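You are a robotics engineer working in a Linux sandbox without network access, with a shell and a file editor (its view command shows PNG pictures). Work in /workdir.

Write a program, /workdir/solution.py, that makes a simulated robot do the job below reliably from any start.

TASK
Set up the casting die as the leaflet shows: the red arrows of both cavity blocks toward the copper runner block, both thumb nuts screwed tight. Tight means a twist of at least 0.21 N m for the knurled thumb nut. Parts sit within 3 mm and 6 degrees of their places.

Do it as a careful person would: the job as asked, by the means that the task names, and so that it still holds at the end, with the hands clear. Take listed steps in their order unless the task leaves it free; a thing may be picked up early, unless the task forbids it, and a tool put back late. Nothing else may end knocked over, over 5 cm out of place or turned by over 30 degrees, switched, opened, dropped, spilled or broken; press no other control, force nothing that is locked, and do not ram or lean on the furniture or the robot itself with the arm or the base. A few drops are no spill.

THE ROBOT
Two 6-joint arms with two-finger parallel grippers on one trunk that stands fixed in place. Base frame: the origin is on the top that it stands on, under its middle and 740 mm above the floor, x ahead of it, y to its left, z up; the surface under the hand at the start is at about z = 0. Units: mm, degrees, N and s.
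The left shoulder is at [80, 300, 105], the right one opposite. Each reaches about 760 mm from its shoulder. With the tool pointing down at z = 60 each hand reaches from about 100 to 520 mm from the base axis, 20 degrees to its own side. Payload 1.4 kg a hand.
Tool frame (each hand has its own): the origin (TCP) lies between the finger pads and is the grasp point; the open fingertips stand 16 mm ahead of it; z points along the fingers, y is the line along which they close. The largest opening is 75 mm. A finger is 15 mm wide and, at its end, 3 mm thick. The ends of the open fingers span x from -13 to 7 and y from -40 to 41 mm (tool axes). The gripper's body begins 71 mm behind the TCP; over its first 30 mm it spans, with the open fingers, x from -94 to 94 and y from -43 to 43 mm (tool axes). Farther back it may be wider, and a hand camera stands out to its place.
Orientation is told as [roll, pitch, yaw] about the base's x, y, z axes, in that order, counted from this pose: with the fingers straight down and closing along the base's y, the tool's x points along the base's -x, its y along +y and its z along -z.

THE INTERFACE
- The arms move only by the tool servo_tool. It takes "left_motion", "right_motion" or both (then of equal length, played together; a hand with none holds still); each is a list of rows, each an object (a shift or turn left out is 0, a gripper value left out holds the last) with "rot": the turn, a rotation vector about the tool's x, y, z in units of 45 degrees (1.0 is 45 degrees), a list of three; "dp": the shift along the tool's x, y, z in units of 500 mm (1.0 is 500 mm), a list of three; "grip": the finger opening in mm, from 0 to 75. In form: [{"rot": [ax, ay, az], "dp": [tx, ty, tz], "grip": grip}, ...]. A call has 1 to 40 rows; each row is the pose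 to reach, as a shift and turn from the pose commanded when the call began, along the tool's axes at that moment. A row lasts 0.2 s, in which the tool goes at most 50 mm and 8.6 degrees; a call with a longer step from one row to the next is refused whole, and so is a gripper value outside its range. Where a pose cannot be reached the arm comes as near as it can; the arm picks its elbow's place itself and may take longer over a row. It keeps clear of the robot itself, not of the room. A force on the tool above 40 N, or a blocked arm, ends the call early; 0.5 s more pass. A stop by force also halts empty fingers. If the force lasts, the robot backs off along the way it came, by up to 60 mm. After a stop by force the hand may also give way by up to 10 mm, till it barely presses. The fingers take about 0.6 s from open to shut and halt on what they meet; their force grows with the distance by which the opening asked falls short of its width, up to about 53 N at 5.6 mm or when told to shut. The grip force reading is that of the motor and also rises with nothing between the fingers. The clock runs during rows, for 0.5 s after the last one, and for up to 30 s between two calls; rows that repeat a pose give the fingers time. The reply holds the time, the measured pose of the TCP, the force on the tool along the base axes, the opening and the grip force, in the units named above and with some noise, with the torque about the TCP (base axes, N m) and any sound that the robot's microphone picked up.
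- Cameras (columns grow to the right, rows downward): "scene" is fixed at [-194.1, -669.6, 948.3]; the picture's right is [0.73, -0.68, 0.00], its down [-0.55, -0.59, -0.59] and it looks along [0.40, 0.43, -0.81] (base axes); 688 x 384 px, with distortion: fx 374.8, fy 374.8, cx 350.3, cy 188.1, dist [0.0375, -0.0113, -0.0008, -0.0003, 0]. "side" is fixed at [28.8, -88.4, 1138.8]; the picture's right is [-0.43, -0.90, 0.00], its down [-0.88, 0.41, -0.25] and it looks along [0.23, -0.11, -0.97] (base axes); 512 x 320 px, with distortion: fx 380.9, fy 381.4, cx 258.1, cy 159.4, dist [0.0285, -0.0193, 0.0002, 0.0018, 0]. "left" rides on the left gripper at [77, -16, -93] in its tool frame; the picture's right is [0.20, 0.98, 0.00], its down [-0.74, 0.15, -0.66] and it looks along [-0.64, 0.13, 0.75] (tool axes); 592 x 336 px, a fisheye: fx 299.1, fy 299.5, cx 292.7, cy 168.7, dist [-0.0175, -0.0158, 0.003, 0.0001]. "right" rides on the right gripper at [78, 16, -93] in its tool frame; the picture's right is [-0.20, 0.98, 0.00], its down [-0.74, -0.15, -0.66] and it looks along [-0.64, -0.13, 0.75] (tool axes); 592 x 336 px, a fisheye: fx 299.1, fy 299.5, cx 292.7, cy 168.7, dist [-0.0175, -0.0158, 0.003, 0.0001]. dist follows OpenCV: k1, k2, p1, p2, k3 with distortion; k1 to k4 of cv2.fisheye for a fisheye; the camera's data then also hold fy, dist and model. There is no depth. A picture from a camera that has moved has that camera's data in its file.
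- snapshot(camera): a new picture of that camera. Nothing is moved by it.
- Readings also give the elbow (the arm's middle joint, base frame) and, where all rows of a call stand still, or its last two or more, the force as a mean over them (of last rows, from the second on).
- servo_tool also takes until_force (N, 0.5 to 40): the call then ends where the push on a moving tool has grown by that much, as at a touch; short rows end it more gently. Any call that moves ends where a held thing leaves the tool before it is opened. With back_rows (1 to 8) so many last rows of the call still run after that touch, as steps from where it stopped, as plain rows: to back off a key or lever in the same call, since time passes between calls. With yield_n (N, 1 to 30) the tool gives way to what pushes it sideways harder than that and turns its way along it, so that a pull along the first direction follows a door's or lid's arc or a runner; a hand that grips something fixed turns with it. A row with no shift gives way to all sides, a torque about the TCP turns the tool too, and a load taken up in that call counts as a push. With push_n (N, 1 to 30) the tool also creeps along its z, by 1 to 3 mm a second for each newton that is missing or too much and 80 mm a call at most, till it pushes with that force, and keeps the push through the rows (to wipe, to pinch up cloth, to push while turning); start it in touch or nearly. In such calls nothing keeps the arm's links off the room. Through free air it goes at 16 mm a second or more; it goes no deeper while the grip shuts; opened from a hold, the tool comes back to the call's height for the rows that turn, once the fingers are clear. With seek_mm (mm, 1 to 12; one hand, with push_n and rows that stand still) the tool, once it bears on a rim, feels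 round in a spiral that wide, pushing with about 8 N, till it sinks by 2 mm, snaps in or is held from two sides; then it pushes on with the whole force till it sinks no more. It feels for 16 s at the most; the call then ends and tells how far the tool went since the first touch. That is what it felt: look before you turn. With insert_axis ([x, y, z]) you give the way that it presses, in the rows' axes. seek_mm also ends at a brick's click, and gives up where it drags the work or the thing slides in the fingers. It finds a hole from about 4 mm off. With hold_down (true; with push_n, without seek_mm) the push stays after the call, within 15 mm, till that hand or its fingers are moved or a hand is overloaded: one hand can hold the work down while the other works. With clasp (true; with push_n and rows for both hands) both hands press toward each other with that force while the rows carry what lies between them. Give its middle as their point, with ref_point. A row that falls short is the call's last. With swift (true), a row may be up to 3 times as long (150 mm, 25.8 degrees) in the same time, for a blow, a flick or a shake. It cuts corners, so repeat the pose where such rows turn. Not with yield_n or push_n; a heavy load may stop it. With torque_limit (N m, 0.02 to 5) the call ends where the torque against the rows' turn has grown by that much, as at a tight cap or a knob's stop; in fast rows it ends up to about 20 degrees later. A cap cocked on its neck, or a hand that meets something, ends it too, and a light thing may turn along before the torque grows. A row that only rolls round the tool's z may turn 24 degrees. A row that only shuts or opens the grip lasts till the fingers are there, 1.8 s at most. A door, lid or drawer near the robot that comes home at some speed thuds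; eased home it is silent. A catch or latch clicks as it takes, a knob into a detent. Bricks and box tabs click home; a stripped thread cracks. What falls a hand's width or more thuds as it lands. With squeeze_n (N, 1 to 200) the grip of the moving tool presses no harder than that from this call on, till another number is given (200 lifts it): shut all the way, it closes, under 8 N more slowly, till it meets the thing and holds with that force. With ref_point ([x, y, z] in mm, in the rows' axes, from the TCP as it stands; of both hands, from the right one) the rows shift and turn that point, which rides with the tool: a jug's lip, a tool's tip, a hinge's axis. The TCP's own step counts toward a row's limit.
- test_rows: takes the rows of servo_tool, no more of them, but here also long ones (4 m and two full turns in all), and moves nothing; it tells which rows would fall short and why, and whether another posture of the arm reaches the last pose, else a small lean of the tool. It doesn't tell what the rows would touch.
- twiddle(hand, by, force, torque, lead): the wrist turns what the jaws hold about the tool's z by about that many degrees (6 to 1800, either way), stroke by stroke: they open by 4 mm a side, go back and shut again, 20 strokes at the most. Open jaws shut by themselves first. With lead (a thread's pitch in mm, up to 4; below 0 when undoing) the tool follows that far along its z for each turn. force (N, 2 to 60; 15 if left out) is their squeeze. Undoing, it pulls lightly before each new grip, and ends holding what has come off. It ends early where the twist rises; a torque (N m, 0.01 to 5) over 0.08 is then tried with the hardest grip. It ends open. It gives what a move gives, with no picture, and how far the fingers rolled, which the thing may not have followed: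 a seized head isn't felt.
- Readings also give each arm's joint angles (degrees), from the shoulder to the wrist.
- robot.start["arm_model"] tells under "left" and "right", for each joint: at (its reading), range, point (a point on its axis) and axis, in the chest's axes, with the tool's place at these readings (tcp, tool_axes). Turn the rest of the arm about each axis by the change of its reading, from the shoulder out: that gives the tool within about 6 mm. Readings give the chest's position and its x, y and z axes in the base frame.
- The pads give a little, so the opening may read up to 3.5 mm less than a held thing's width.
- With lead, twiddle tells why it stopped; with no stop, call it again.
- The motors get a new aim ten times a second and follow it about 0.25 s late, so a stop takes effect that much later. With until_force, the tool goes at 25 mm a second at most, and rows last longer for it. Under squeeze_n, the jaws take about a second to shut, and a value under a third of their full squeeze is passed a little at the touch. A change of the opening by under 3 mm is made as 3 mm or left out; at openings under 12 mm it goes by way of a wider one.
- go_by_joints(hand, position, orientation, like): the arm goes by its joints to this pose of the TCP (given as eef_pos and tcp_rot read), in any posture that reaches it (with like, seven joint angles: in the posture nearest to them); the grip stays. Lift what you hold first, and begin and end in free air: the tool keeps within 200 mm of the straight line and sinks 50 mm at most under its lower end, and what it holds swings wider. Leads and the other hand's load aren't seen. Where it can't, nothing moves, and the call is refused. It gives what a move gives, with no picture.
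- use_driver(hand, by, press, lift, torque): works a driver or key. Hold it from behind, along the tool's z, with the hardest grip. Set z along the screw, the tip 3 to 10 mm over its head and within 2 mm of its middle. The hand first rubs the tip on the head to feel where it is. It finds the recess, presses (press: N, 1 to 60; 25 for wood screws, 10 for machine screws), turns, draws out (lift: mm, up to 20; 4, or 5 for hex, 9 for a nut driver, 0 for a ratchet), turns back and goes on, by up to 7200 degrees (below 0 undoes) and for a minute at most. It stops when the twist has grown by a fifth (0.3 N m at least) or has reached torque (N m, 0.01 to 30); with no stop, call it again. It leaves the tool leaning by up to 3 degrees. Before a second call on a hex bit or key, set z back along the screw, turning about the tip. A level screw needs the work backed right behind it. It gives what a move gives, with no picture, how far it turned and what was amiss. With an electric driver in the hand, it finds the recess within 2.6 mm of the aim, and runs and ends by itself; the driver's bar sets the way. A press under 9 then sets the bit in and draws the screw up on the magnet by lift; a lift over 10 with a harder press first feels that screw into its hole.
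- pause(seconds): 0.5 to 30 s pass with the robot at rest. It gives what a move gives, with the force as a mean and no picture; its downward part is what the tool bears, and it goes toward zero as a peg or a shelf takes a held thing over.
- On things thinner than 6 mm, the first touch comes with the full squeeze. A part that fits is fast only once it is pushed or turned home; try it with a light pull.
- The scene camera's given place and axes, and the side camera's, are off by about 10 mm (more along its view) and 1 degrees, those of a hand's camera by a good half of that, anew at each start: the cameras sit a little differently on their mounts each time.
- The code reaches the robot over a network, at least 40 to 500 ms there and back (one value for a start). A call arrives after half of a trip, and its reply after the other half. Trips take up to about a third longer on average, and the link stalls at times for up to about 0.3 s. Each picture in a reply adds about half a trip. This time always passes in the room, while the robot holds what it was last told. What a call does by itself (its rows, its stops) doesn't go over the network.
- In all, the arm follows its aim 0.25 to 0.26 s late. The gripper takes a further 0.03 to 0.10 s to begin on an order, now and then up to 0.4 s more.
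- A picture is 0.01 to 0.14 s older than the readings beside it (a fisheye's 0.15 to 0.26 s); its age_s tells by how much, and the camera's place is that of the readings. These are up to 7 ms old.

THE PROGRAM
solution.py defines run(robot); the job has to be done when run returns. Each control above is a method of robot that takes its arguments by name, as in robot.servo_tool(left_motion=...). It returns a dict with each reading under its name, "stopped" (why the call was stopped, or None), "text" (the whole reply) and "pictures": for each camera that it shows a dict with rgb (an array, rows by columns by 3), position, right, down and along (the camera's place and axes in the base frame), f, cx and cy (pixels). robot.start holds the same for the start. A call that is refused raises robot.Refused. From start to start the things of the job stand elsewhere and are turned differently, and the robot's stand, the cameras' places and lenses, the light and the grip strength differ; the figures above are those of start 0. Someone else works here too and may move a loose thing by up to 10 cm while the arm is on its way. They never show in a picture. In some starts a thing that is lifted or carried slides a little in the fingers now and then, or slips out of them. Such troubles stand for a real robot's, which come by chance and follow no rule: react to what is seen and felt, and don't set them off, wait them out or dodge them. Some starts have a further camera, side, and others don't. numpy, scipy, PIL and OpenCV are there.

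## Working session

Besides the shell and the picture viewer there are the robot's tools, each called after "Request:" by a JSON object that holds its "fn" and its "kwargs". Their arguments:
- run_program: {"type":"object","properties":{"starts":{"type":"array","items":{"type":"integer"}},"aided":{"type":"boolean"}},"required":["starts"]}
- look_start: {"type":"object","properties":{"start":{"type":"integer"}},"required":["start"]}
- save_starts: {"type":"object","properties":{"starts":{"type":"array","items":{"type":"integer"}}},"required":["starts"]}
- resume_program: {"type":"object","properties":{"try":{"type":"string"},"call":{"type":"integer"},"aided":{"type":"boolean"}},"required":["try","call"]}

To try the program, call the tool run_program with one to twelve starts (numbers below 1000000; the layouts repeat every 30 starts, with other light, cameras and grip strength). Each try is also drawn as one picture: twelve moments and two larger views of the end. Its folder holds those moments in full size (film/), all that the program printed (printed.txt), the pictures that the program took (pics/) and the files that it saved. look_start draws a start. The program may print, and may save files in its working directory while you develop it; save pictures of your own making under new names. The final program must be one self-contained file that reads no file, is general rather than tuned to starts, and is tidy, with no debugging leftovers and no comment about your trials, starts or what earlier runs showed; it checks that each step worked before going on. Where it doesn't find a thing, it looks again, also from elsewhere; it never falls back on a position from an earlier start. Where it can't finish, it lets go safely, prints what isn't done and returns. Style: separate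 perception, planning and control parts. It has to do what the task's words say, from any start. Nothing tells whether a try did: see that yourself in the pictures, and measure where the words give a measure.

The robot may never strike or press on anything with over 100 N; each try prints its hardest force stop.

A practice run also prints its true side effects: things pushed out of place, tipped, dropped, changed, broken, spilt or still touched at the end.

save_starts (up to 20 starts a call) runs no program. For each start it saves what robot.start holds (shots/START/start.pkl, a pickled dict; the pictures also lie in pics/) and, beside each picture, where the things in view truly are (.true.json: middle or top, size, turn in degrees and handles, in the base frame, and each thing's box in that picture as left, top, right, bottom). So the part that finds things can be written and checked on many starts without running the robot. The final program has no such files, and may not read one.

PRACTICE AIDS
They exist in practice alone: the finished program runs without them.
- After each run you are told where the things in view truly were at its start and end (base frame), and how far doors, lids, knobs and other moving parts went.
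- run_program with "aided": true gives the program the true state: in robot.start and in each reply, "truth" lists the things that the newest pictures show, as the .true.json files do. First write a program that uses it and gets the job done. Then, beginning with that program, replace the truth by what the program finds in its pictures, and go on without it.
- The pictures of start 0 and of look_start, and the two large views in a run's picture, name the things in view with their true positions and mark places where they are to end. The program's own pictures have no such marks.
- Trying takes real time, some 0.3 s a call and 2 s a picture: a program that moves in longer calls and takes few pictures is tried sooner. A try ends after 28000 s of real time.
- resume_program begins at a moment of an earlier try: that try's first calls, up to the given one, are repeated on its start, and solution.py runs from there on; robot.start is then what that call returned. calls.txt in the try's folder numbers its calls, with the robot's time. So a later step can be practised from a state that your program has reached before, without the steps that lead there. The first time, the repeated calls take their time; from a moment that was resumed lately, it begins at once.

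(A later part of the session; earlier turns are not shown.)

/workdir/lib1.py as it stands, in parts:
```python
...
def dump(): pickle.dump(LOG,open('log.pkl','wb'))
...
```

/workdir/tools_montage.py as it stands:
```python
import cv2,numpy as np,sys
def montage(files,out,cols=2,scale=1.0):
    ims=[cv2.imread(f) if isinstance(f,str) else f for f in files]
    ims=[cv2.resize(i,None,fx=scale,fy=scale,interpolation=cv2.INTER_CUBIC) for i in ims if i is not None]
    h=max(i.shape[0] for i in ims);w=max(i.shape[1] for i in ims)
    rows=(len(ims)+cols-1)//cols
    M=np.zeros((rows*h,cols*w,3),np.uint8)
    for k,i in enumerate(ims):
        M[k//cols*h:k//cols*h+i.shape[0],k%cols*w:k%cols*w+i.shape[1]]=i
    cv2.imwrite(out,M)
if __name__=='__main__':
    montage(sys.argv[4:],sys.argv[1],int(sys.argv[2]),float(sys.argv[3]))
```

```bash
cd /workdir; cat > vis0.py <<'E'
import numpy as np, cv2, pickle
from scipy.spatial.transform import Rotation as Rot
from scipy.spatial import ConvexHull
np.set_printoptions(precision=2,suppress=True,linewidth=200)
def pose(p=(0,0,0),R=None):
    T=np.eye(4);T[:3,3]=p
    if R is not None:T[:3,:3]=R
    return T
def rotv(v): return cv2.Rodrigues(np.asarray(v,float))[0]
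def flat(x,y,yaw,z=0): return pose([x,y,z],rotv([0,0,np.radians(yaw)]))
def inv(T): return pose(-T[:3,:3].T@T[:3,3],T[:3,:3].T)
def app(T,P): return np.asarray(P)@T[:3,:3].T+T[:3,3]
def tw(d): return pose(d[:3],rotv(np.radians(d[3:])))
def untw(T): return np.r_[T[:3,3],Rot.from_matrix(T[:3,:3]).as_rotvec(degrees=True)]
class Pic:
    def __init__(s,d):
        s.d=d;s.rgb=d['rgb'];s.f=np.array([d['f'],d['fy']]);s.c=np.array([d['cx'],d['cy']]);s.k=d['dist']
        s.T=pose(d['position'],Rot.from_matrix(np.array([d['right'],d['down'],d['along']]).T).as_matrix())
        s.img=cv2.GaussianBlur(np.sqrt(s.rgb.astype(np.float32)+10)*20,(0,0),0.6)
        s.h,s.w=s.rgb.shape[:2]
    def proj(s,P):
        r=np.hypot(P[...,0],P[...,1])+1e-9;t=np.arctan2(r,P[...,2]);t2=np.minimum(t*t,2.2);k=s.k
        td=t*(1+t2*(k[0]+t2*(k[1]+t2*(k[2]+t2*k[3]))))
        return P[...,:2]*(td/r)[...,None]*s.f+s.c
    def rays(s,uv):
        m=(np.asarray(uv,float)-s.c)/s.f;td=np.linalg.norm(m,axis=-1)+1e-9;t=td.copy();k=s.k
        for _ in range(8):
            t2=t*t;t=td/(1+t2*(k[0]+t2*(k[1]+t2*(k[2]+t2*k[3]))))
        return np.concatenate([m*(np.sin(t)/td)[...,None],np.cos(t)[...,None]],-1)
    def inside(s,uv,m=3):
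        return (uv[...,0]>m)&(uv[...,0]<s.w-1-m)&(uv[...,1]>m)&(uv[...,1]<s.h-1-m)&(np.linalg.norm(uv-s.c,axis=-1)<300)
class Shape:
    def __init__(s,step=3.): s.P=[];s.D=[];s.solids=[];s.limbs=[];s.step=step;s.tag=[];s.cur=''
    def line(s,a,b,n=None):
        a=np.array(a,float);b=np.array(b,float);L=np.linalg.norm(b-a);n=n or max(2,int(round(L/s.step)))
        for t in (np.arange(n)+.5)/n: s.P.append(a+(b-a)*t);s.D.append((b-a)/L);s.tag.append(s.cur)
    def loop(s,C,n=None):
        for i,(a,b) in enumerate(zip(C,list(C[1:])+[C[0]])): s.line(a,b,None if n is None else n[i%len(n)])
    def rect(s,x0,x1,y0,y1,z,n=None): s.loop([(x0,y0,z),(x1,y0,z),(x1,y1,z),(x0,y1,z)],n)
    def ring(s,x,y,z,r,n=16):
        for a in np.arange(n)*2*np.pi/n: s.P.append(np.array([x+r*np.cos(a),y+r*np.sin(a),z]));s.D.append(np.array([-np.sin(a),np.cos(a),0]));s.tag.append(s.cur)
    def limb(s,x,y,z0,z1,r0,r1=None,n=6):
        for t in (np.arange(n)+.5)/n: s.limbs.append((x,y,z0+(z1-z0)*t,r0+((r1 or r0)-r0)*t,((r1 or r0)-r0)/(z1-z0)))
    def solid(s,V): s.solids.append(np.unique(np.round(ConvexHull(V).equations,6),axis=0))
    def sbox(s,x0,x1,y0,y1,z0,z1): s.solid([(x,y,z) for x in(x0,x1) for y in(y0,y1) for z in(z0,z1)])
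    def sdrum(s,x,y,z0,z1,r0,r1=None):
        a=np.arange(14)*2*np.pi/14
        s.solid([(x+r*np.cos(t),y+r*np.sin(t),z) for t in a for r,z in((r0,z0),(r1 or r0,z1))])
    def samples(s,eye):
        P=np.array(s.P).reshape(-1,3);D=np.array(s.D).reshape(-1,3)
        if s.limbs:
            L=np.array(s.limbs);v=eye[:2]-L[:,:2];d=np.linalg.norm(v,axis=1);a=np.arctan2(v[:,1],v[:,0])
            b=np.arccos(np.clip((L[:,3]+L[:,4]*(eye[2]-L[:,2]))/d,-1,1))
            for sg in(1,-1):
                c,sn=np.cos(a+sg*b),np.sin(a+sg*b)
                P=np.r_[P,np.c_[L[:,0]+L[:,3]*c,L[:,1]+L[:,3]*sn,L[:,2]]];D=np.r_[D,np.c_[L[:,4]*c,L[:,4]*sn,np.ones(len(L))]]
        return P,D
    def hides(s,P,eye,grow=-0.15):
        h=np.zeros(len(P),bool);V=eye-P
        for E in s.solids:
            a=P@E[:,:3].T+E[:,3]-grow;b=V@E[:,:3].T
            t=-a/np.where(np.abs(b)<1e-9,1e-9,b)
            h|=np.maximum(np.where(b<0,t,0).max(1),0)<np.minimum(np.where(b>=0,t,1).min(1),1)
        return h
def normals(pic,T,P,D):
    uv=pic.proj(app(T,P));t=pic.proj(app(T,P+D*.3))-uv;L=np.linalg.norm(t,axis=1)+1e-9
    return uv,np.c_[t[:,1],-t[:,0]]/L[:,None]
def search(pic,uv,n,R,g0=3.):
    """best edge along each normal"""
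    s=np.arange(-R-1,R+1.01,.5);t=np.c_[-n[:,1],n[:,0]]
    prof=0
    for k in(-1,0,1):
        q=(uv+k*t)[:,None]+s[None,:,None]*n[:,None]
        prof=prof+cv2.remap(pic.img,q[...,0].astype(np.float32),q[...,1].astype(np.float32),cv2.INTER_CUBIC,borderMode=cv2.BORDER_REPLICATE)/3
    g=np.linalg.norm(prof[:,2:]-prof[:,:-2],axis=2)/1.732;s=s[1:-1]
    pk=(g[:,1:-1]>=g[:,2:])&(g[:,1:-1]>g[:,:-2])
    sc=np.where(pk,g[:,1:-1]/(g[:,1:-1]+12)*np.exp(-.5*(s[1:-1]/(R*.6))**2),0)
    i=sc.argmax(1)+1;r=np.arange(len(g));a,b,c=g[r,i-1],g[r,i],g[r,i+1]
    off=s[i]+.5*np.clip(.5*(a-c)/np.minimum(a-2*b+c,-1e-6),-1,1)
    w=np.where(sc.max(1)>0,b*b/(b*b+g0*g0*4),0)*(b>g0)
    return off,w
def draw(pic,items,scale=3,box=None,gamma=.7):
    im=cv2.resize((255*(pic.rgb[...,::-1]/255.)**gamma).astype(np.uint8),None,fx=scale,fy=scale,interpolation=cv2.INTER_CUBIC)
    for uv,col in items:
        for p in uv: cv2.circle(im,tuple(np.round(((p+.5)*scale-.5)*16).astype(int).tolist()),14,col,-1,cv2.LINE_AA,4)
    if box is not None:
        x0,y0,x1,y1=[max(0,int(v*scale)) for v in box];im=im[y0:y1,x0:x1]
    return im
E
python3 - <<'E'
import pickle,cv2,numpy as np
from tools_montage import montage
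L=pickle.load(open('runs/006_start1/log.pkl','rb'))
P=[(k['camera'],o['pictures'][k['camera']]) for n,k,o in L if n=='snapshot']
print(len(P),[ (o['left_finger_gap'],o['right_finger_gap']) for n,k,o in L if n=='servo_tool'][:18])
print([ list(o.keys()) for n,k,o in L if n=='snapshot'][0])
g=lambda i:(255*(i[...,::-1]/255.)**0.55).astype(np.uint8)
montage([g(P[i][1]['rgb']) for i in (0,3,7,9,12,16)],'v/a.png',2,1.7)
E
```

```text
86 [(74.9, 74.9), (60.2, 74.9), (49.9, 74.9), (40.0, 74.9), (28.2, 74.9), (17.9, 74.9), (9.9, 74.9), (0.0, 74.9), (74.9, 74.9), (74.9, 74.9), (74.9, 60.2), (74.9, 49.9), (74.9, 40.0), (74.9, 28.2), (74.9, 17.9), (74.9, 9.9), (74.9, 0.0), (74.9, 74.9)]
['stopped', 'text', 'taken', 'truth', 'pictures']
```

View /workdir/v/a.png

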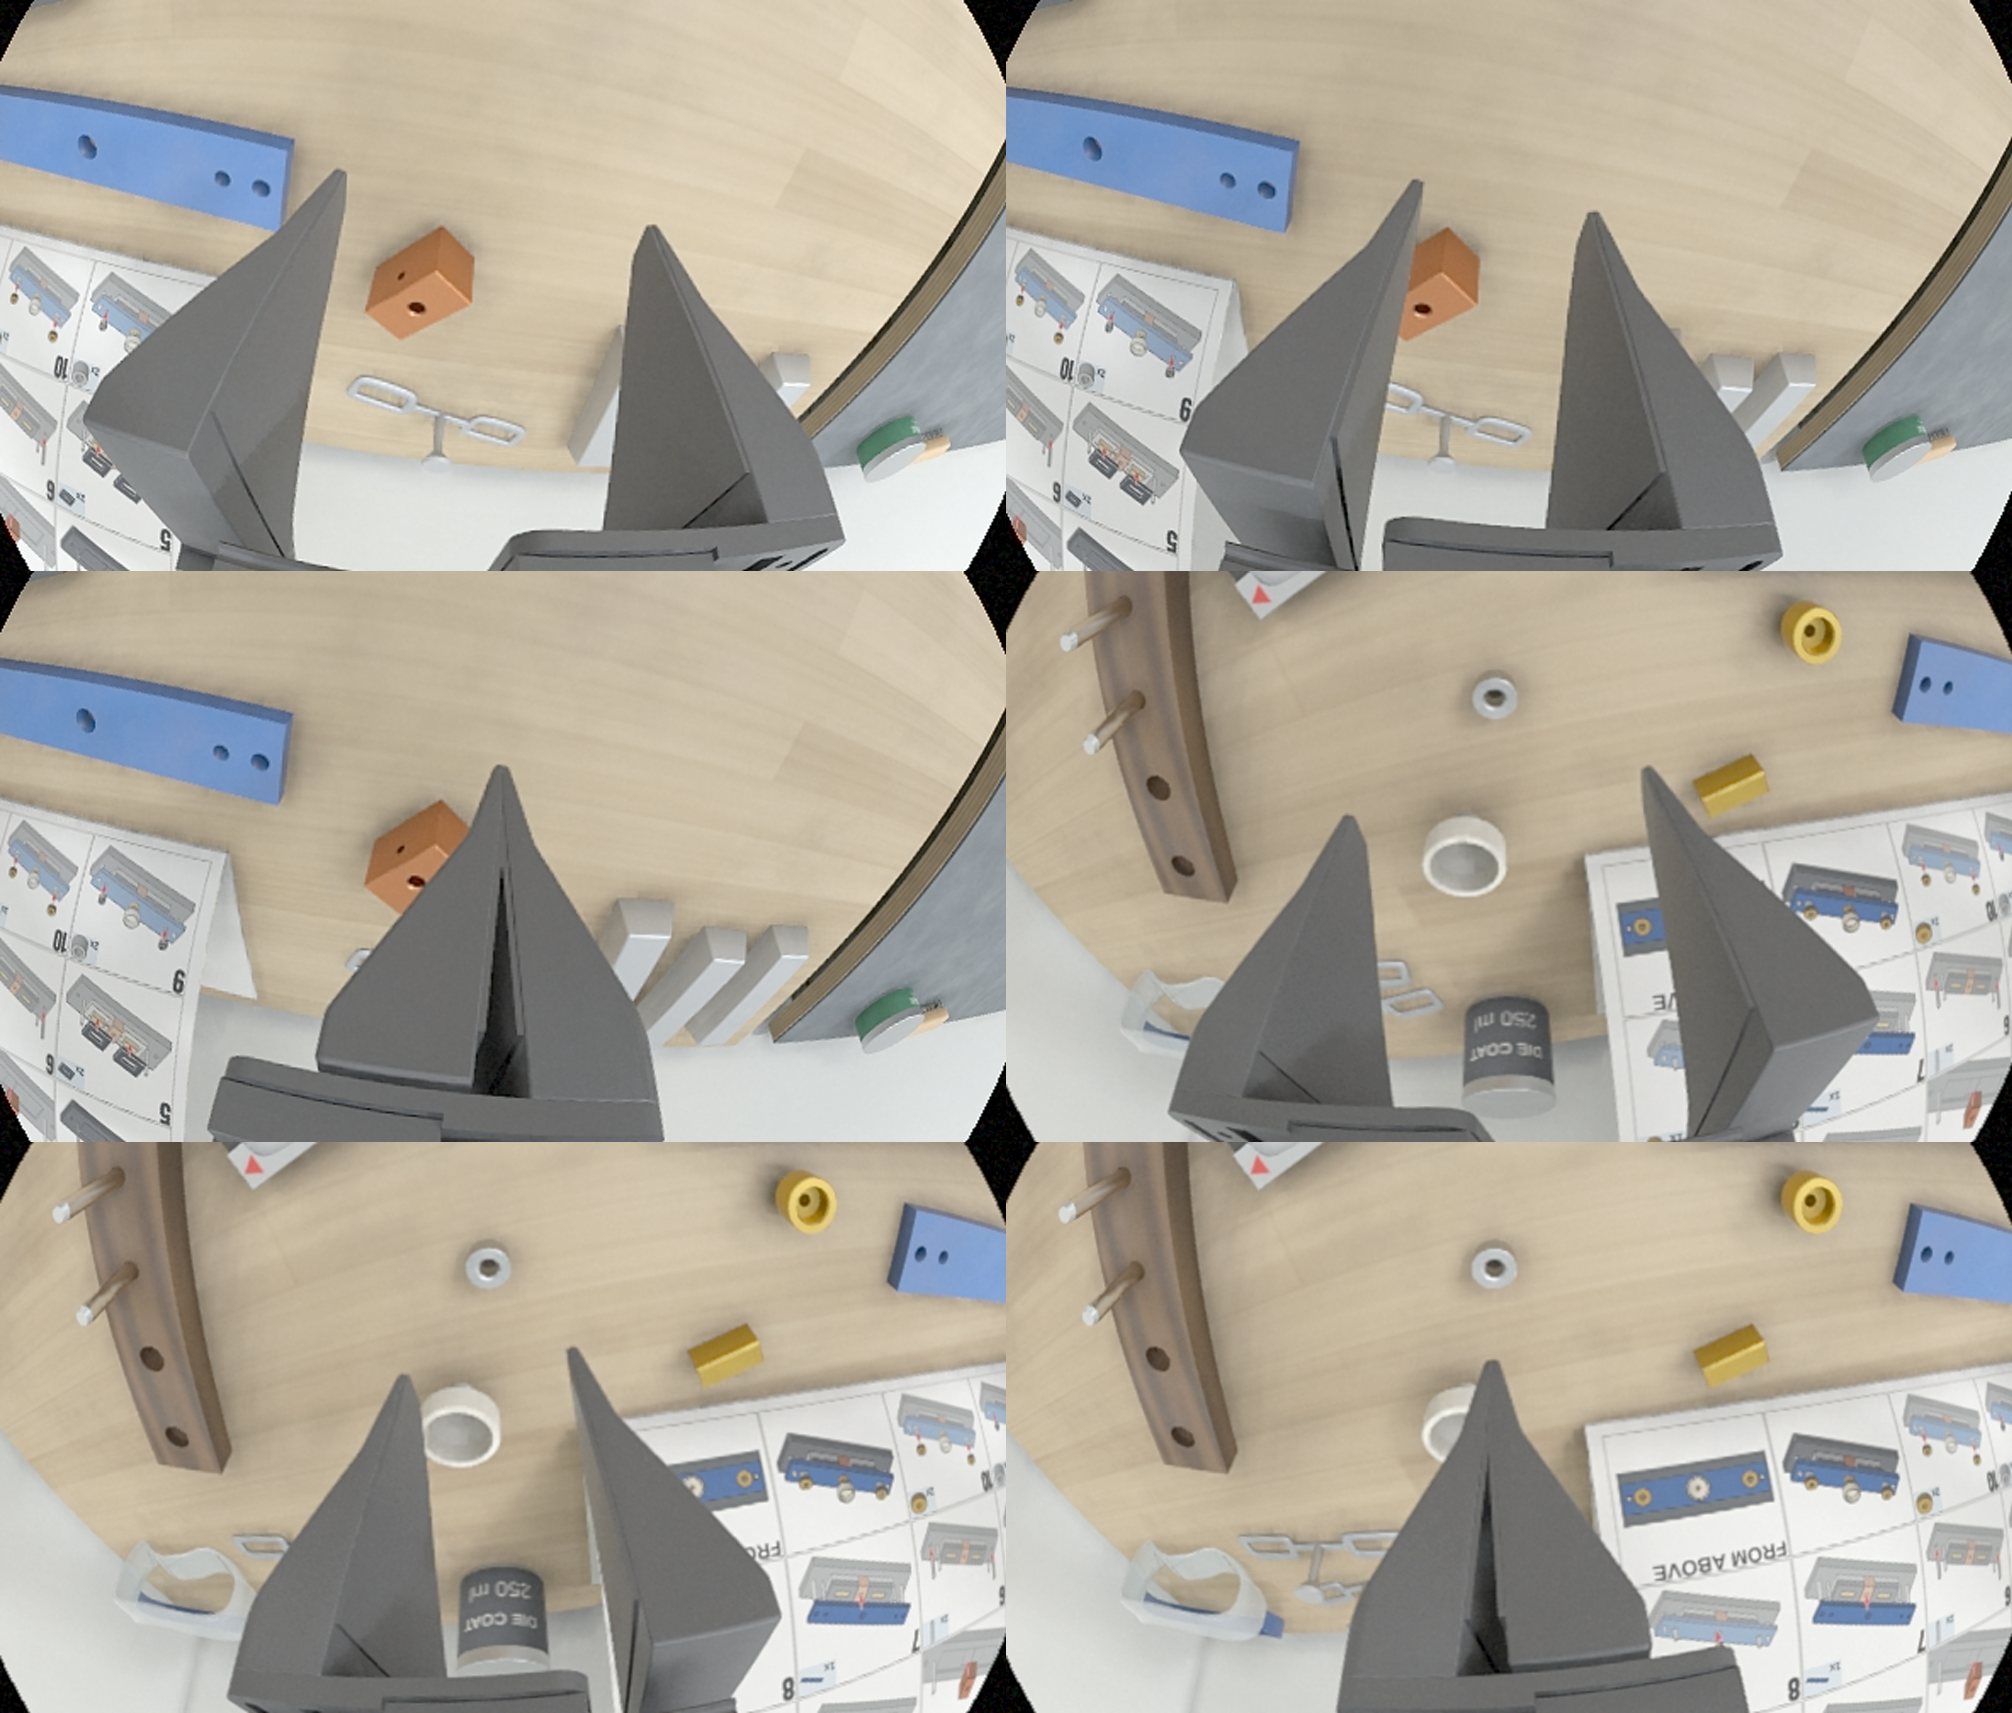

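```bash
cd /workdir; cat > geo0.py <<'E'
from vis0 import *
from scipy.optimize import least_squares
def bolster(g):
    s=Shape();H=g['H'];a,b=g['a'],g['b'];pa,pb,pd=g['pa'],g['pb'],g['pd'];ca,cd=g['ca'],g['cd']
    s.cur='top';s.rect(-a,a,-b,b,H,(40,16));s.cur='foot';s.rect(-a,a,-b,b,0,(20,8))
    s.cur='vert'
    for x in(-a,a):
        for y in(-b,b): s.line((x,y,0),(x,y,H),4)
    s.cur='pocket';s.rect(-pa,pa,-pb,pb,H,(30,12))
    for sg in(1,-1):
        s.cur='floor';s.rect(sg*ca,sg*pa,-pb,pb,H-pd,(12,12))
        s.cur='hole';s.ring(sg*g['hx'],0,H,g['hr'],12)
        s.cur='stud';s.ring(sg*g['sx'],0,g['sz'],g['sr']-.8,8);s.ring(sg*g['sx'],0,g['tz'],g['sr'],8)
        s.limb(sg*g['sx'],0,g['tz'],g['sz']-1,g['sr'],n=6);s.limb(sg*g['sx'],0,H,g['tz'],g['sr2'],n=6)
        s.sdrum(sg*g['sx'],0,H,g['sz']-1,g['sr2'])
        s.sbox(sg*pa,sg*a,-b,b,0,H);s.sbox(-a,a,sg*pb,sg*b,0,H);s.sbox(sg*ca,sg*pa,-b,b,0,H-pd)
    s.cur='cfloor';s.rect(-ca,ca,-pb,pb,H-cd,(6,10));s.sbox(-a,a,-b,b,0,H-cd)
    return s
G_BOL=dict(H=24,a=135,b=45,pa=86,pb=26,pd=6,ca=15,cd=12,hx=120,hr=5.5,sx=100,sz=90,sr=4,sr2=4,tz=66)
def plate(g):
    s=Shape();H=g['H'];a,b=g['a'],g['b']
    s.rect(-a,a,-b,b,H,(40,12));s.rect(-a,a,-b,b,0,(20,6))
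    for x in(-a,a):
        for y in(-b,b): s.line((x,y,0),(x,y,H),2)
    for sg in(1,-1):
        s.ring(sg*g['hx'],0,H,g['hr'],12);s.ring(sg*g['sx'],0,H,g['sr'],12)
    s.ring(0,0,H,g['cr'],16);s.sbox(-a,a,-b,b,0,H)
    return s
G_PL=dict(H=12,a=132,b=26,hx=120,hr=5.5,sx=100,sr=5,cr=7)
def orient_maps(pic):
    gx=cv2.Sobel(pic.img,cv2.CV_32F,1,0)/4;gy=cv2.Sobel(pic.img,cv2.CV_32F,0,1)/4
    a=(gx*gx).mean(2);b=(gx*gy).mean(2);c=(gy*gy).mean(2);m=a+c
    ang=.5*np.arctan2(2*b,a-c);st=m/(m+100)
    return [st*np.maximum(np.cos(2*(ang-k*np.pi/8)),0)**3 for k in range(8)]
def anneal(pic,sh,T,sig,mask,rng=np.random.default_rng(0),tols=(14,9,6,4,2.5,1.5),N=2500):
    if not hasattr(pic,'om'): pic.om=orient_maps(pic)
    eye=inv(T)[:3,3];P,D=sh.samples(eye);v=~sh.hides(P,eye);P,D=P[v],D[v]
    uv,n=normals(pic,T,P,D);k=np.round(np.arctan2(n[:,1],n[:,0])/(np.pi/8)).astype(int)%8
    Pc=app(T,P);cen=Pc.mean(0);X=rng.normal(size=(N,6))*sig
    for tol in tols:
        M=np.array([cv2.GaussianBlur(cv2.dilate(m.astype(np.float32),np.ones((int(tol)|1,)*2)),(0,0),tol/2) for m in pic.om]);M[:,mask]=.25;M[:,[0,-1]]=.2;M[:,:,[0,-1]]=.2
        Rs=Rot.from_rotvec(X[:,3:],degrees=True).as_matrix()
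        Q=np.einsum('nij,pj->npi',Rs,Pc)+X[:,None,:3]
        u=np.round(pic.proj(Q)).astype(int)
        sc=M[k,np.clip(u[...,1],0,pic.h-1),np.clip(u[...,0],0,pic.w-1)].mean(1)-.002*((X/sig)**2).sum(1)
        o=np.argsort(-sc)[:N//25];E=X[o]
        C=np.cov(E.T)*.5+np.diag((sig*.01)**2)
        X=E[rng.integers(0,len(E),N)]+rng.multivariate_normal(np.zeros(6),C,N);X[:len(E)]=E
    return tw(E[0])@T,sc[o[0]]
def measure(pic,sh,T,mask,R):
    eye=inv(T)[:3,3];P,D=sh.samples(eye);uv,n=normals(pic,T,P,D)
    v=~sh.hides(P,eye)&pic.inside(uv);u=np.round(uv[v]).astype(int);v[v]=~mask[u[:,1],u[:,0]]
    i=np.flatnonzero(v)
    if len(i)==0: return i,uv[i],n[i],np.zeros(0),P[i],np.zeros(0)
    off,w=search(pic,uv[i],n[i],R)
    return i,uv[i]+off[:,None]*n[i],n[i],w,P[i],off
def refine(pic,items,Tc,mask,Rs=(5,3,2,2)):
    """items: (shape,world pose); Tc world->camera"""
    for R in Rs:
        ms=[measure(pic,sh,Tc@W,mask,R) for sh,W in items]
        q=np.concatenate([m[1] for m in ms]);n=np.concatenate([m[2] for m in ms]);w=np.concatenate([m[3] for m in ms]);P=np.concatenate([app(W,m[4]) for m,(sh,W) in zip(ms,items)])
        f=lambda x:((pic.proj(app(tw(x)@Tc,P))-q)*n).sum(1)*np.sqrt(w)
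        r=least_squares(lambda x:np.r_[f(x),x*.01],np.zeros(6),loss='cauchy',f_scale=R/6)
        Tc=tw(r.x)@Tc
    e=np.abs(r.fun[:-6])
    return Tc,np.mean((e<.7)&(w>.1)),len(e)
def load(run):
    L=pickle.load(open(f'runs/{run}/log.pkl','rb'));out=[];last=None
    for n,k,o in L:
        if n=='snapshot':
            p=Pic(o['pictures'][k['camera']]);p.side=k['camera'];p.state=last;p.cmd=k['cmd'];out.append(p)
        else: last=o
    return out
def masks(pics):
    M={}
    for s in('left','right'):
        A=np.array([p.rgb.max(2) for p in pics if p.side==s and p.state[s+'_finger_gap']>74])
        m=(np.percentile(A,25,axis=0)<75)&(np.percentile(A,85,axis=0)<125)
        M[s]=cv2.dilate(cv2.morphologyEx(m.astype(np.uint8),cv2.MORPH_OPEN,np.ones((3,3))),np.ones((9,9)))>0
    return M
E
cat > t1.py <<'E'
from geo0 import *
from tools_montage import montage
pics=load('006_start1');M=masks(pics);pics=pics[18:]
B=bolster(G_BOL);W=flat(292,-32,-90)
ims=[]
for p in pics[::6]:
    T,sc=anneal(p,B,inv(p.T)@W,np.array([14,14,14,3,3,3.]),M[p.side])
    Tc,q,n=refine(p,[(B,W)],T@inv(W),M[p.side])
    print(p.side,sc,q,n,untw(p.T@Tc@W))
    m=measure(p,B,Tc@W,M[p.side],2)
    im=draw(p,[(p.proj(app(Tc@W,m[4])),(0,0,255))],1.1);im[cv2.resize(M[p.side].astype(np.uint8),im.shape[1::-1])>0]//=2;ims.append(im)
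montage(ims,'v/a.png',3)
E
time python3 t1.py
```

```text
left 0.484742000857523 0.8862973760932945 343 [278.93 -55.58   2.95  -2.58   1.17 -90.03]
left 0.33724193995531887 0.779874213836478 159 [271.04 -62.78   2.23  -2.11   3.69 -89.32]
left 0.43870522756943287 0.796812749003984 251 [264.91 -55.03   0.11  -1.45   3.99 -88.68]
left 0.2699241531552836 0.7261904761904762 84 [271.71 -53.56 -12.03  -3.11  -0.21 -91.61]
left 0.40873423379657636 0.7593360995850622 241 [282.15 -42.21  -0.28  -2.12   2.01 -89.72]
left 0.5291663054070342 0.7791563275434243 403 [278.03 -46.39   0.67  -2.42   2.3  -90.17]
right 0.4156594517184145 0.6666666666666666 315 [277.89 -66.94  -0.78  -1.33   3.42 -86.59]
right 0.5601189551048207 0.764102564102564 390 [274.16 -64.02  -7.28  -1.48   0.77 -87.14]
right 0.45246792915583356 0.760797342192691 301 [277.55 -70.41  -4.66  -1.64   0.6  -86.98]
right 0.46951589772638846 0.7229299363057324 314 [290.34 -74.48  -5.6   -2.16  -0.06 -86.49]
right 0.40363005267147806 0.7658730158730159 252 [273.12 -74.57   0.16  -3.     1.61 -87.22]
right 0.4929961937414786 0.7071651090342679 321 [277.4  -71.49  -6.72  -2.6    0.17 -87.25]
real	0m10.062s
user	0m9.520s
sys	0m0.669s
```

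View /workdir/v/a.png

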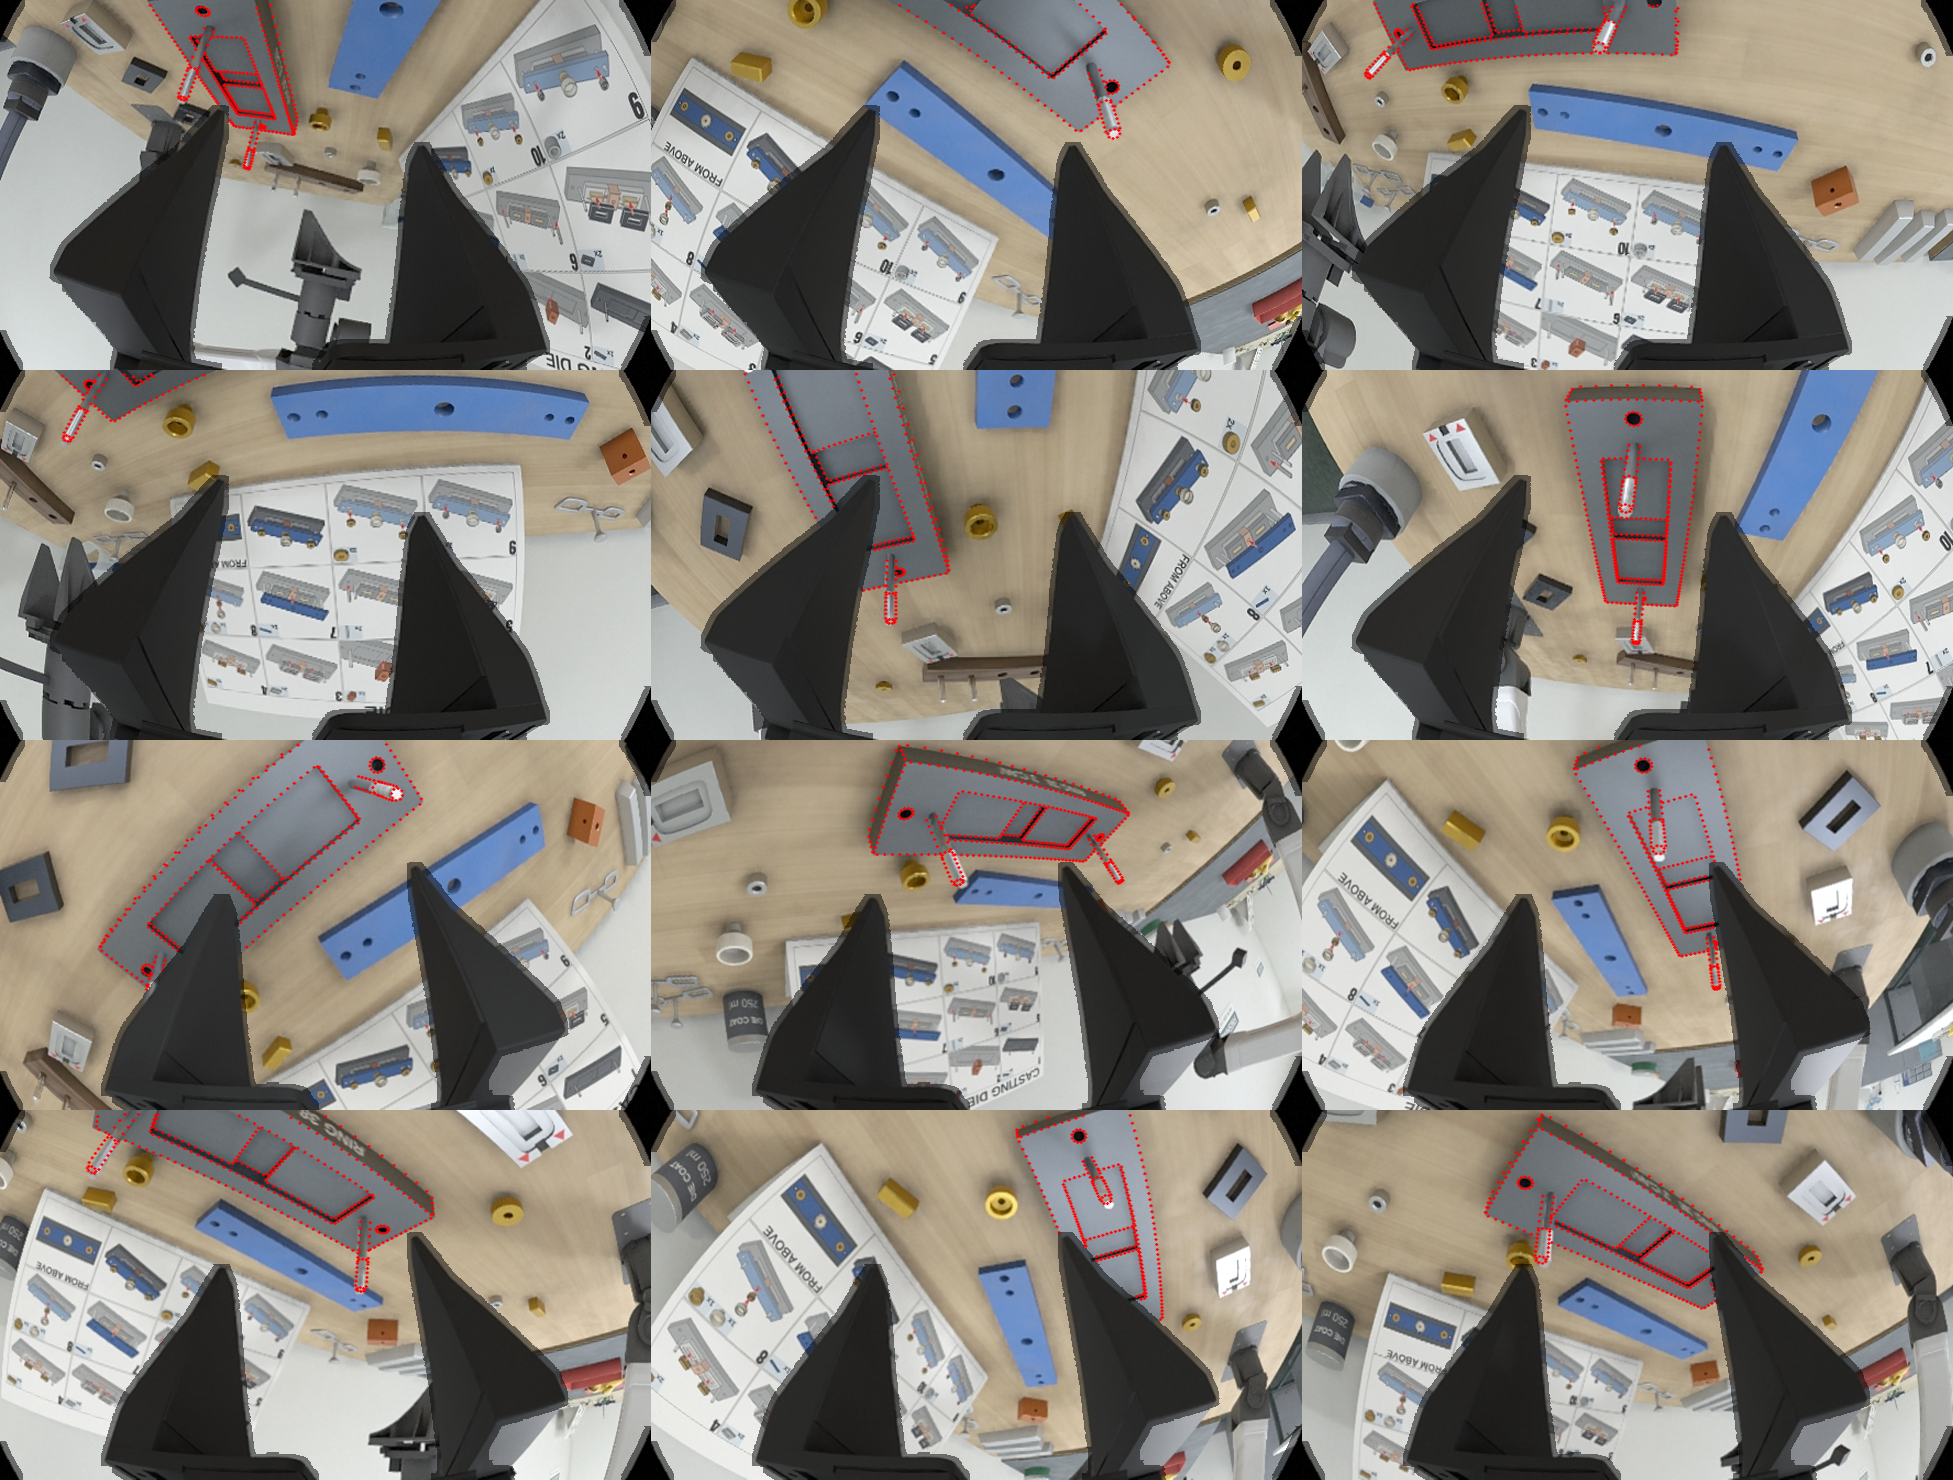

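```bash
cd /workdir; cat >> geo0.py <<'E'
def block(s,a,b,H,n=(16,12),foot=True):
    s.rect(-a,a,-b,b,H,n)
    if foot:s.rect(-a,a,-b,b,0,n)
    for x in(-a,a):
        for y in(-b,b): s.line((x,y,0),(x,y,H),4)
def copper(g):
    s=Shape();block(s,g['a'],g['b'],g['H'],(10,16));s.ring(0,0,g['H'],g['r'],12);s.sbox(-g['a'],g['a'],-g['b'],g['b'],0,g['H']);return s
def core(g):
    s=Shape();block(s,g['a'],g['b'],g['H'],(14,6));s.sbox(-g['a'],g['a'],-g['b'],g['b'],0,g['H']);return s
def cover(g):
    s=Shape();a,b,H=g['a'],g['b'],g['H'];block(s,a,b,H);x0,x1,w=g['x0'],g['x1'],g['w']
    s.rect(x0,x1,-w,w,H,(14,6));s.rect(x0,x1,-w,w,0,(14,6))
    s.sbox(-a,x0,-b,b,0,H);s.sbox(x1,a,-b,b,0,H);s.sbox(-a,a,w,b,0,H);s.sbox(-a,a,-b,-w,0,H);return s
def cavity(g):
    s=Shape();a,b,H=g['a'],g['b'],g['H'];block(s,a,b,H);x0,x1,w=g['x0'],g['x1'],g['w'];z=H-g['d'];zf=H-g['D']
    s.rect(x0,x1,g['y0']-w,g['y0']+w,z,(14,6));s.rect(x0,x1,g['y0']-w,g['y0']+w,zf,(14,6))
    for sg in(1,-1): s.loop([(g['tx'],sg*g['ty'],H),(g['bx'],sg*g['ty']+g['tw'],H),(g['bx'],sg*g['ty']-g['tw'],H)],(3,))
    s.rect(g['gx'],-a,-g['gw'],g['gw'],H-g['gd'],(3,3))
    s.sbox(-a,x0,-b,b,0,z);s.sbox(x1,a,-b,b,0,z);s.sbox(-a,a,w,b,0,z);s.sbox(-a,a,-b,-w,0,z);s.sbox(-a,a,-b,b,0,zf)
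    s.sbox(-a,a,b-2,b,0,H);s.sbox(-a,a,-b,2-b,0,H);s.sbox(a-2,a,-b,b,0,H);s.sbox(-a,-a+2,-b,b,0,H-1);return s
def drum(g):
    s=Shape();s.ring(0,0,g['H'],g['r'],28);s.ring(0,0,g['H'],g['ri'],16);s.ring(0,0,g['z0'],g['r'],28);s.limb(0,0,g['z0'],g['H'],g['r'],n=4);s.sdrum(0,0,g['z0'],g['H'],g['r'])
    if 'rs' in g:
        s.ring(0,0,0,g['rs'],16);s.limb(0,0,0,g['zs'],g['rs'],n=4);s.sdrum(0,0,0,g['zs'],g['rs'])
        s.sdrum(0,0,g['zs'],g['z0']+.1,g['rs'],g['r'])
    return s
def stand(g):
    s=Shape();a,b,H=g['a'],g['b'],g['H'];block(s,a,b,H,(12,40));s.sbox(-a,a,-b,b,0,H)
    for y in (g['y3'],g['y4']): s.ring(0,y,H,g['r2'],14)
    for y in (g['y1'],g['y2']):
        s.ring(0,y,66,g['rt'],12);s.limb(0,y,H,g['zt'],g['rp'],n=10);s.sdrum(0,y,H,g['zt'],g['rp']);s.ring(0,y,H,g['r1'],12)
    return s
E
cat > t2.py <<'E'
from geo0 import *
import json
from tools_montage import montage
pics=load('006_start1');M=masks(pics);pics=pics[18:]+load('005_start1')
B=bolster(G_BOL);PL=plate(G_PL)
W={'left':flat(277,-52,-90),'right':flat(277,-70,-87)}
truth=json.load(open('shots/1/pics/000_left.true.json'))['things']
for p in pics:
    m=measure(p,B,inv(p.T)@W[p.side],M[p.side],2);p.Tb=None
    if len(m[0])<110: continue
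    T,sc=anneal(p,B,inv(p.T)@W[p.side],np.array([8,8,8,2,2,2.]),M[p.side])
    T,q,n=refine(p,[(B,np.eye(4))],T,M[p.side])
    d=untw(p.T@T);print(p.side,round(sc,2),round(q,2),n,d)
    if q>.6 and n>130: p.Tb=T
pickle.dump([p.Tb for p in pics],open('v/Tb.pkl','wb'))
# plate relative to bolster
for p in pics[:68:5]:
    if p.Tb is None: continue
    T0=inv(p.T)@flat(422,65,81);T0=p.Tb@inv(flat(280,-60,-88))@flat(422,65,81)
    if len(measure(p,PL,T0,M[p.side],2)[0])<100: continue
    T,sc=anneal(p,PL,T0,np.array([8,8,8,2,2,2.]),M[p.side]);T,q,n=refine(p,[(PL,np.eye(4))],T,M[p.side])
    print('plate',q,n,untw(flat(422,65,81)@inv(T)@p.Tb))
E
time python3 t2.py | tail -32
```

```text
right 0.36 0.91 133 [276.64 -75.17 -12.17  -2.36   0.08 -86.76]
right 0.37 0.78 205 [275.03 -76.26   0.32  -3.98   2.21 -86.67]
right 0.44 0.76 299 [279.44 -74.82  -2.17  -3.     0.13 -87.18]
right 0.42 0.77 252 [273.12 -74.58   0.19  -3.     1.61 -87.22]
right 0.54 0.7 389 [276.78 -73.55  -6.89  -4.13  -0.36 -87.99]
right 0.53 0.71 378 [280.14 -74.73  -1.57  -2.13   2.24 -86.38]
right 0.45 0.71 254 [275.57 -71.66  -4.27  -2.71  -0.44 -87.74]
right 0.31 0.78 123 [272.61 -69.49  -1.48  -3.58   0.48 -87.23]
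right 0.49 0.79 350 [274.11 -71.79  -1.93  -1.86   0.57 -86.85]
right 0.51 0.71 321 [277.44 -71.46  -6.79  -2.56   0.17 -87.24]
right 0.45 0.79 286 [282.18 -72.44  -1.39  -2.99   1.28 -87.11]
left 0.5 0.66 359 [269.47 -56.01   3.19  -2.3    2.7  -89.26]
left 0.53 0.71 372 [270.36 -54.09  -4.87  -1.86   2.86 -89.76]
left 0.49 0.78 322 [290.19 -43.43  -7.11   0.34   1.54 -89.92]
right 0.52 0.65 371 [273.79 -68.03   1.08  -3.17   3.11 -87.23]
right 0.44 0.76 246 [294.12 -65.17  -1.57  -4.01  -0.96 -87.82]
right 0.49 0.74 271 [294.97 -60.74  -7.16  -1.84   0.16 -86.5 ]
right 0.49 0.58 317 [275.68 -68.57  -3.39  -2.39   1.41 -87.27]
right 0.31 0.73 100 [259.91 -59.81  12.63  -0.6    4.49 -86.34]
right 0.22 0.38 134 [269.   -46.9   -6.88  -1.26   3.77 -84.7 ]
plate 0.8350515463917526 97 [282.53 -67.19  -4.6    0.24   1.49 -90.53]
plate 0.8823529411764706 170 [286.08 -62.75  -5.46   1.22   0.68 -89.59]
plate 0.7916666666666666 96 [282.53 -62.4   -3.09  -0.46   0.67 -90.52]
plate 0.8214285714285714 112 [282.97 -61.74  -4.43  -0.49   0.37 -90.43]
plate 0.8777777777777778 180 [282.62 -59.04  -1.29   0.32   2.01 -89.87]
plate 0.8672566371681416 113 [284.   -61.71  -3.12  -0.04   0.94 -90.23]
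plate 0.8697916666666666 192 [286.77 -62.85  -6.68   0.57  -1.18 -90.58]
plate 0.8923076923076924 195 [281.31 -60.19   1.66  -1.7   -0.89 -91.46]
plate 0.8416666666666667 120 [284.54 -56.86  -4.52   0.15   1.48 -89.97]
plate 0.8595505617977528 178 [283.64 -56.84  -4.12  -0.63   1.53 -90.44]
plate 0.853448275862069 116 [284.21 -58.99  -4.01  -0.23  -1.17 -89.94]
plate 0.83 200 [283.68 -58.84  -0.53  -0.84   1.02 -90.43]
real	1m2.158s
user	0m59.334s
sys	0m2.564s
```

```bash
cd /workdir; cat > t3.py <<'E'
from geo0 import *
import json,sys
from tools_montage import montage
pics=load('006_start1');M=masks(pics);pics=pics[18:]+load('005_start1')
Tb=pickle.load(open('v/Tb.pkl','rb'))
truth=json.load(open('shots/1/pics/000_left.true.json'))['things']
FN={'bol':bolster,'plate':plate,'copper':copper,'core':core,'cover':cover,'cavity':cavity,'washer':drum,'nut':drum,'bush':drum,'cone':drum,'stand':stand}
G={'bol':dict(G_BOL,H=23,sz=90),'plate':G_PL,'copper':dict(a=14,b=25,H=38,r=4.5),'core':dict(a=18.5,b=7.5,H=19),'cover':dict(a=34.5,b=25,H=12,x0=-20,x1=20,w=8.5),
'cavity':dict(a=35,b=25,H=20,x0=-19,x1=19,y0=0,w=8.5,d=2,D=8,tx=-34,bx=-26,ty=16,tw=5,gx=-26,gw=4,gd=2),
'washer':dict(r=9,ri=4.7,H=12,z0=0),'nut':dict(r=14.3,ri=4.2,H=14,z0=4),'bush':dict(r=14,ri=9.5,H=24,z0=10,rs=7,zs=9),'cone':dict(r=21,ri=17.5,H=36,z0=20,rs=8,zs=9),
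'stand':dict(a=26,b=110,H=22,y1=-75,y2=-25,y3=25,y4=75,r1=5.5,r2=7.5,rt=4,rp=5,zt=64)}
key={'copper runner block':'copper','cavity block':'cavity','slot core':'core','cover block':'cover','thick washer':'washer','clamp plate':'plate','sprue bush':'bush','pouring cone':'cone','knurled thumb nut':'nut'}
OB=[['bol',np.array([285,-60,-90.])]]+[[key[t['name']],np.array([*t['centre'][:2],t['yaw']])] for t in truth if t['name'] in key]+[['stand',np.array([333.7,-470.3,-114])]]
S={k:FN[k](G[k]) for k in G}
cams=[]
for p,T in zip(pics,Tb):
    if T is None: continue
    p.Tc=T@inv(flat(*OB[0][1]))
    p.Tc,q,n=refine(p,[(S[k],flat(*x)) for k,x in OB[:1]+[o for o in OB if o[0]=='plate']],p.Tc,M[p.side],(8,6,4,3))
    cams.append(p)
pickle.dump(([p.Tc if hasattr(p,'Tc') else None for p in pics],G,OB),open('v/state.pkl','wb'))
ims=[]
for p in cams[-9:]:
    it=[]
    for k,x in OB:
        m=measure(p,S[k],p.Tc@flat(*x),M[p.side],2);it.append((p.proj(app(p.Tc@flat(*x),m[4])),(0,0,255)))
    ims.append(draw(p,it,1.7))
montage(ims[::2]+ims[1:2],'v/a.png',2)
E
time python3 t3.py
```

```text
real	0m3.906s
user	0m3.803s
sys	0m0.282s
```

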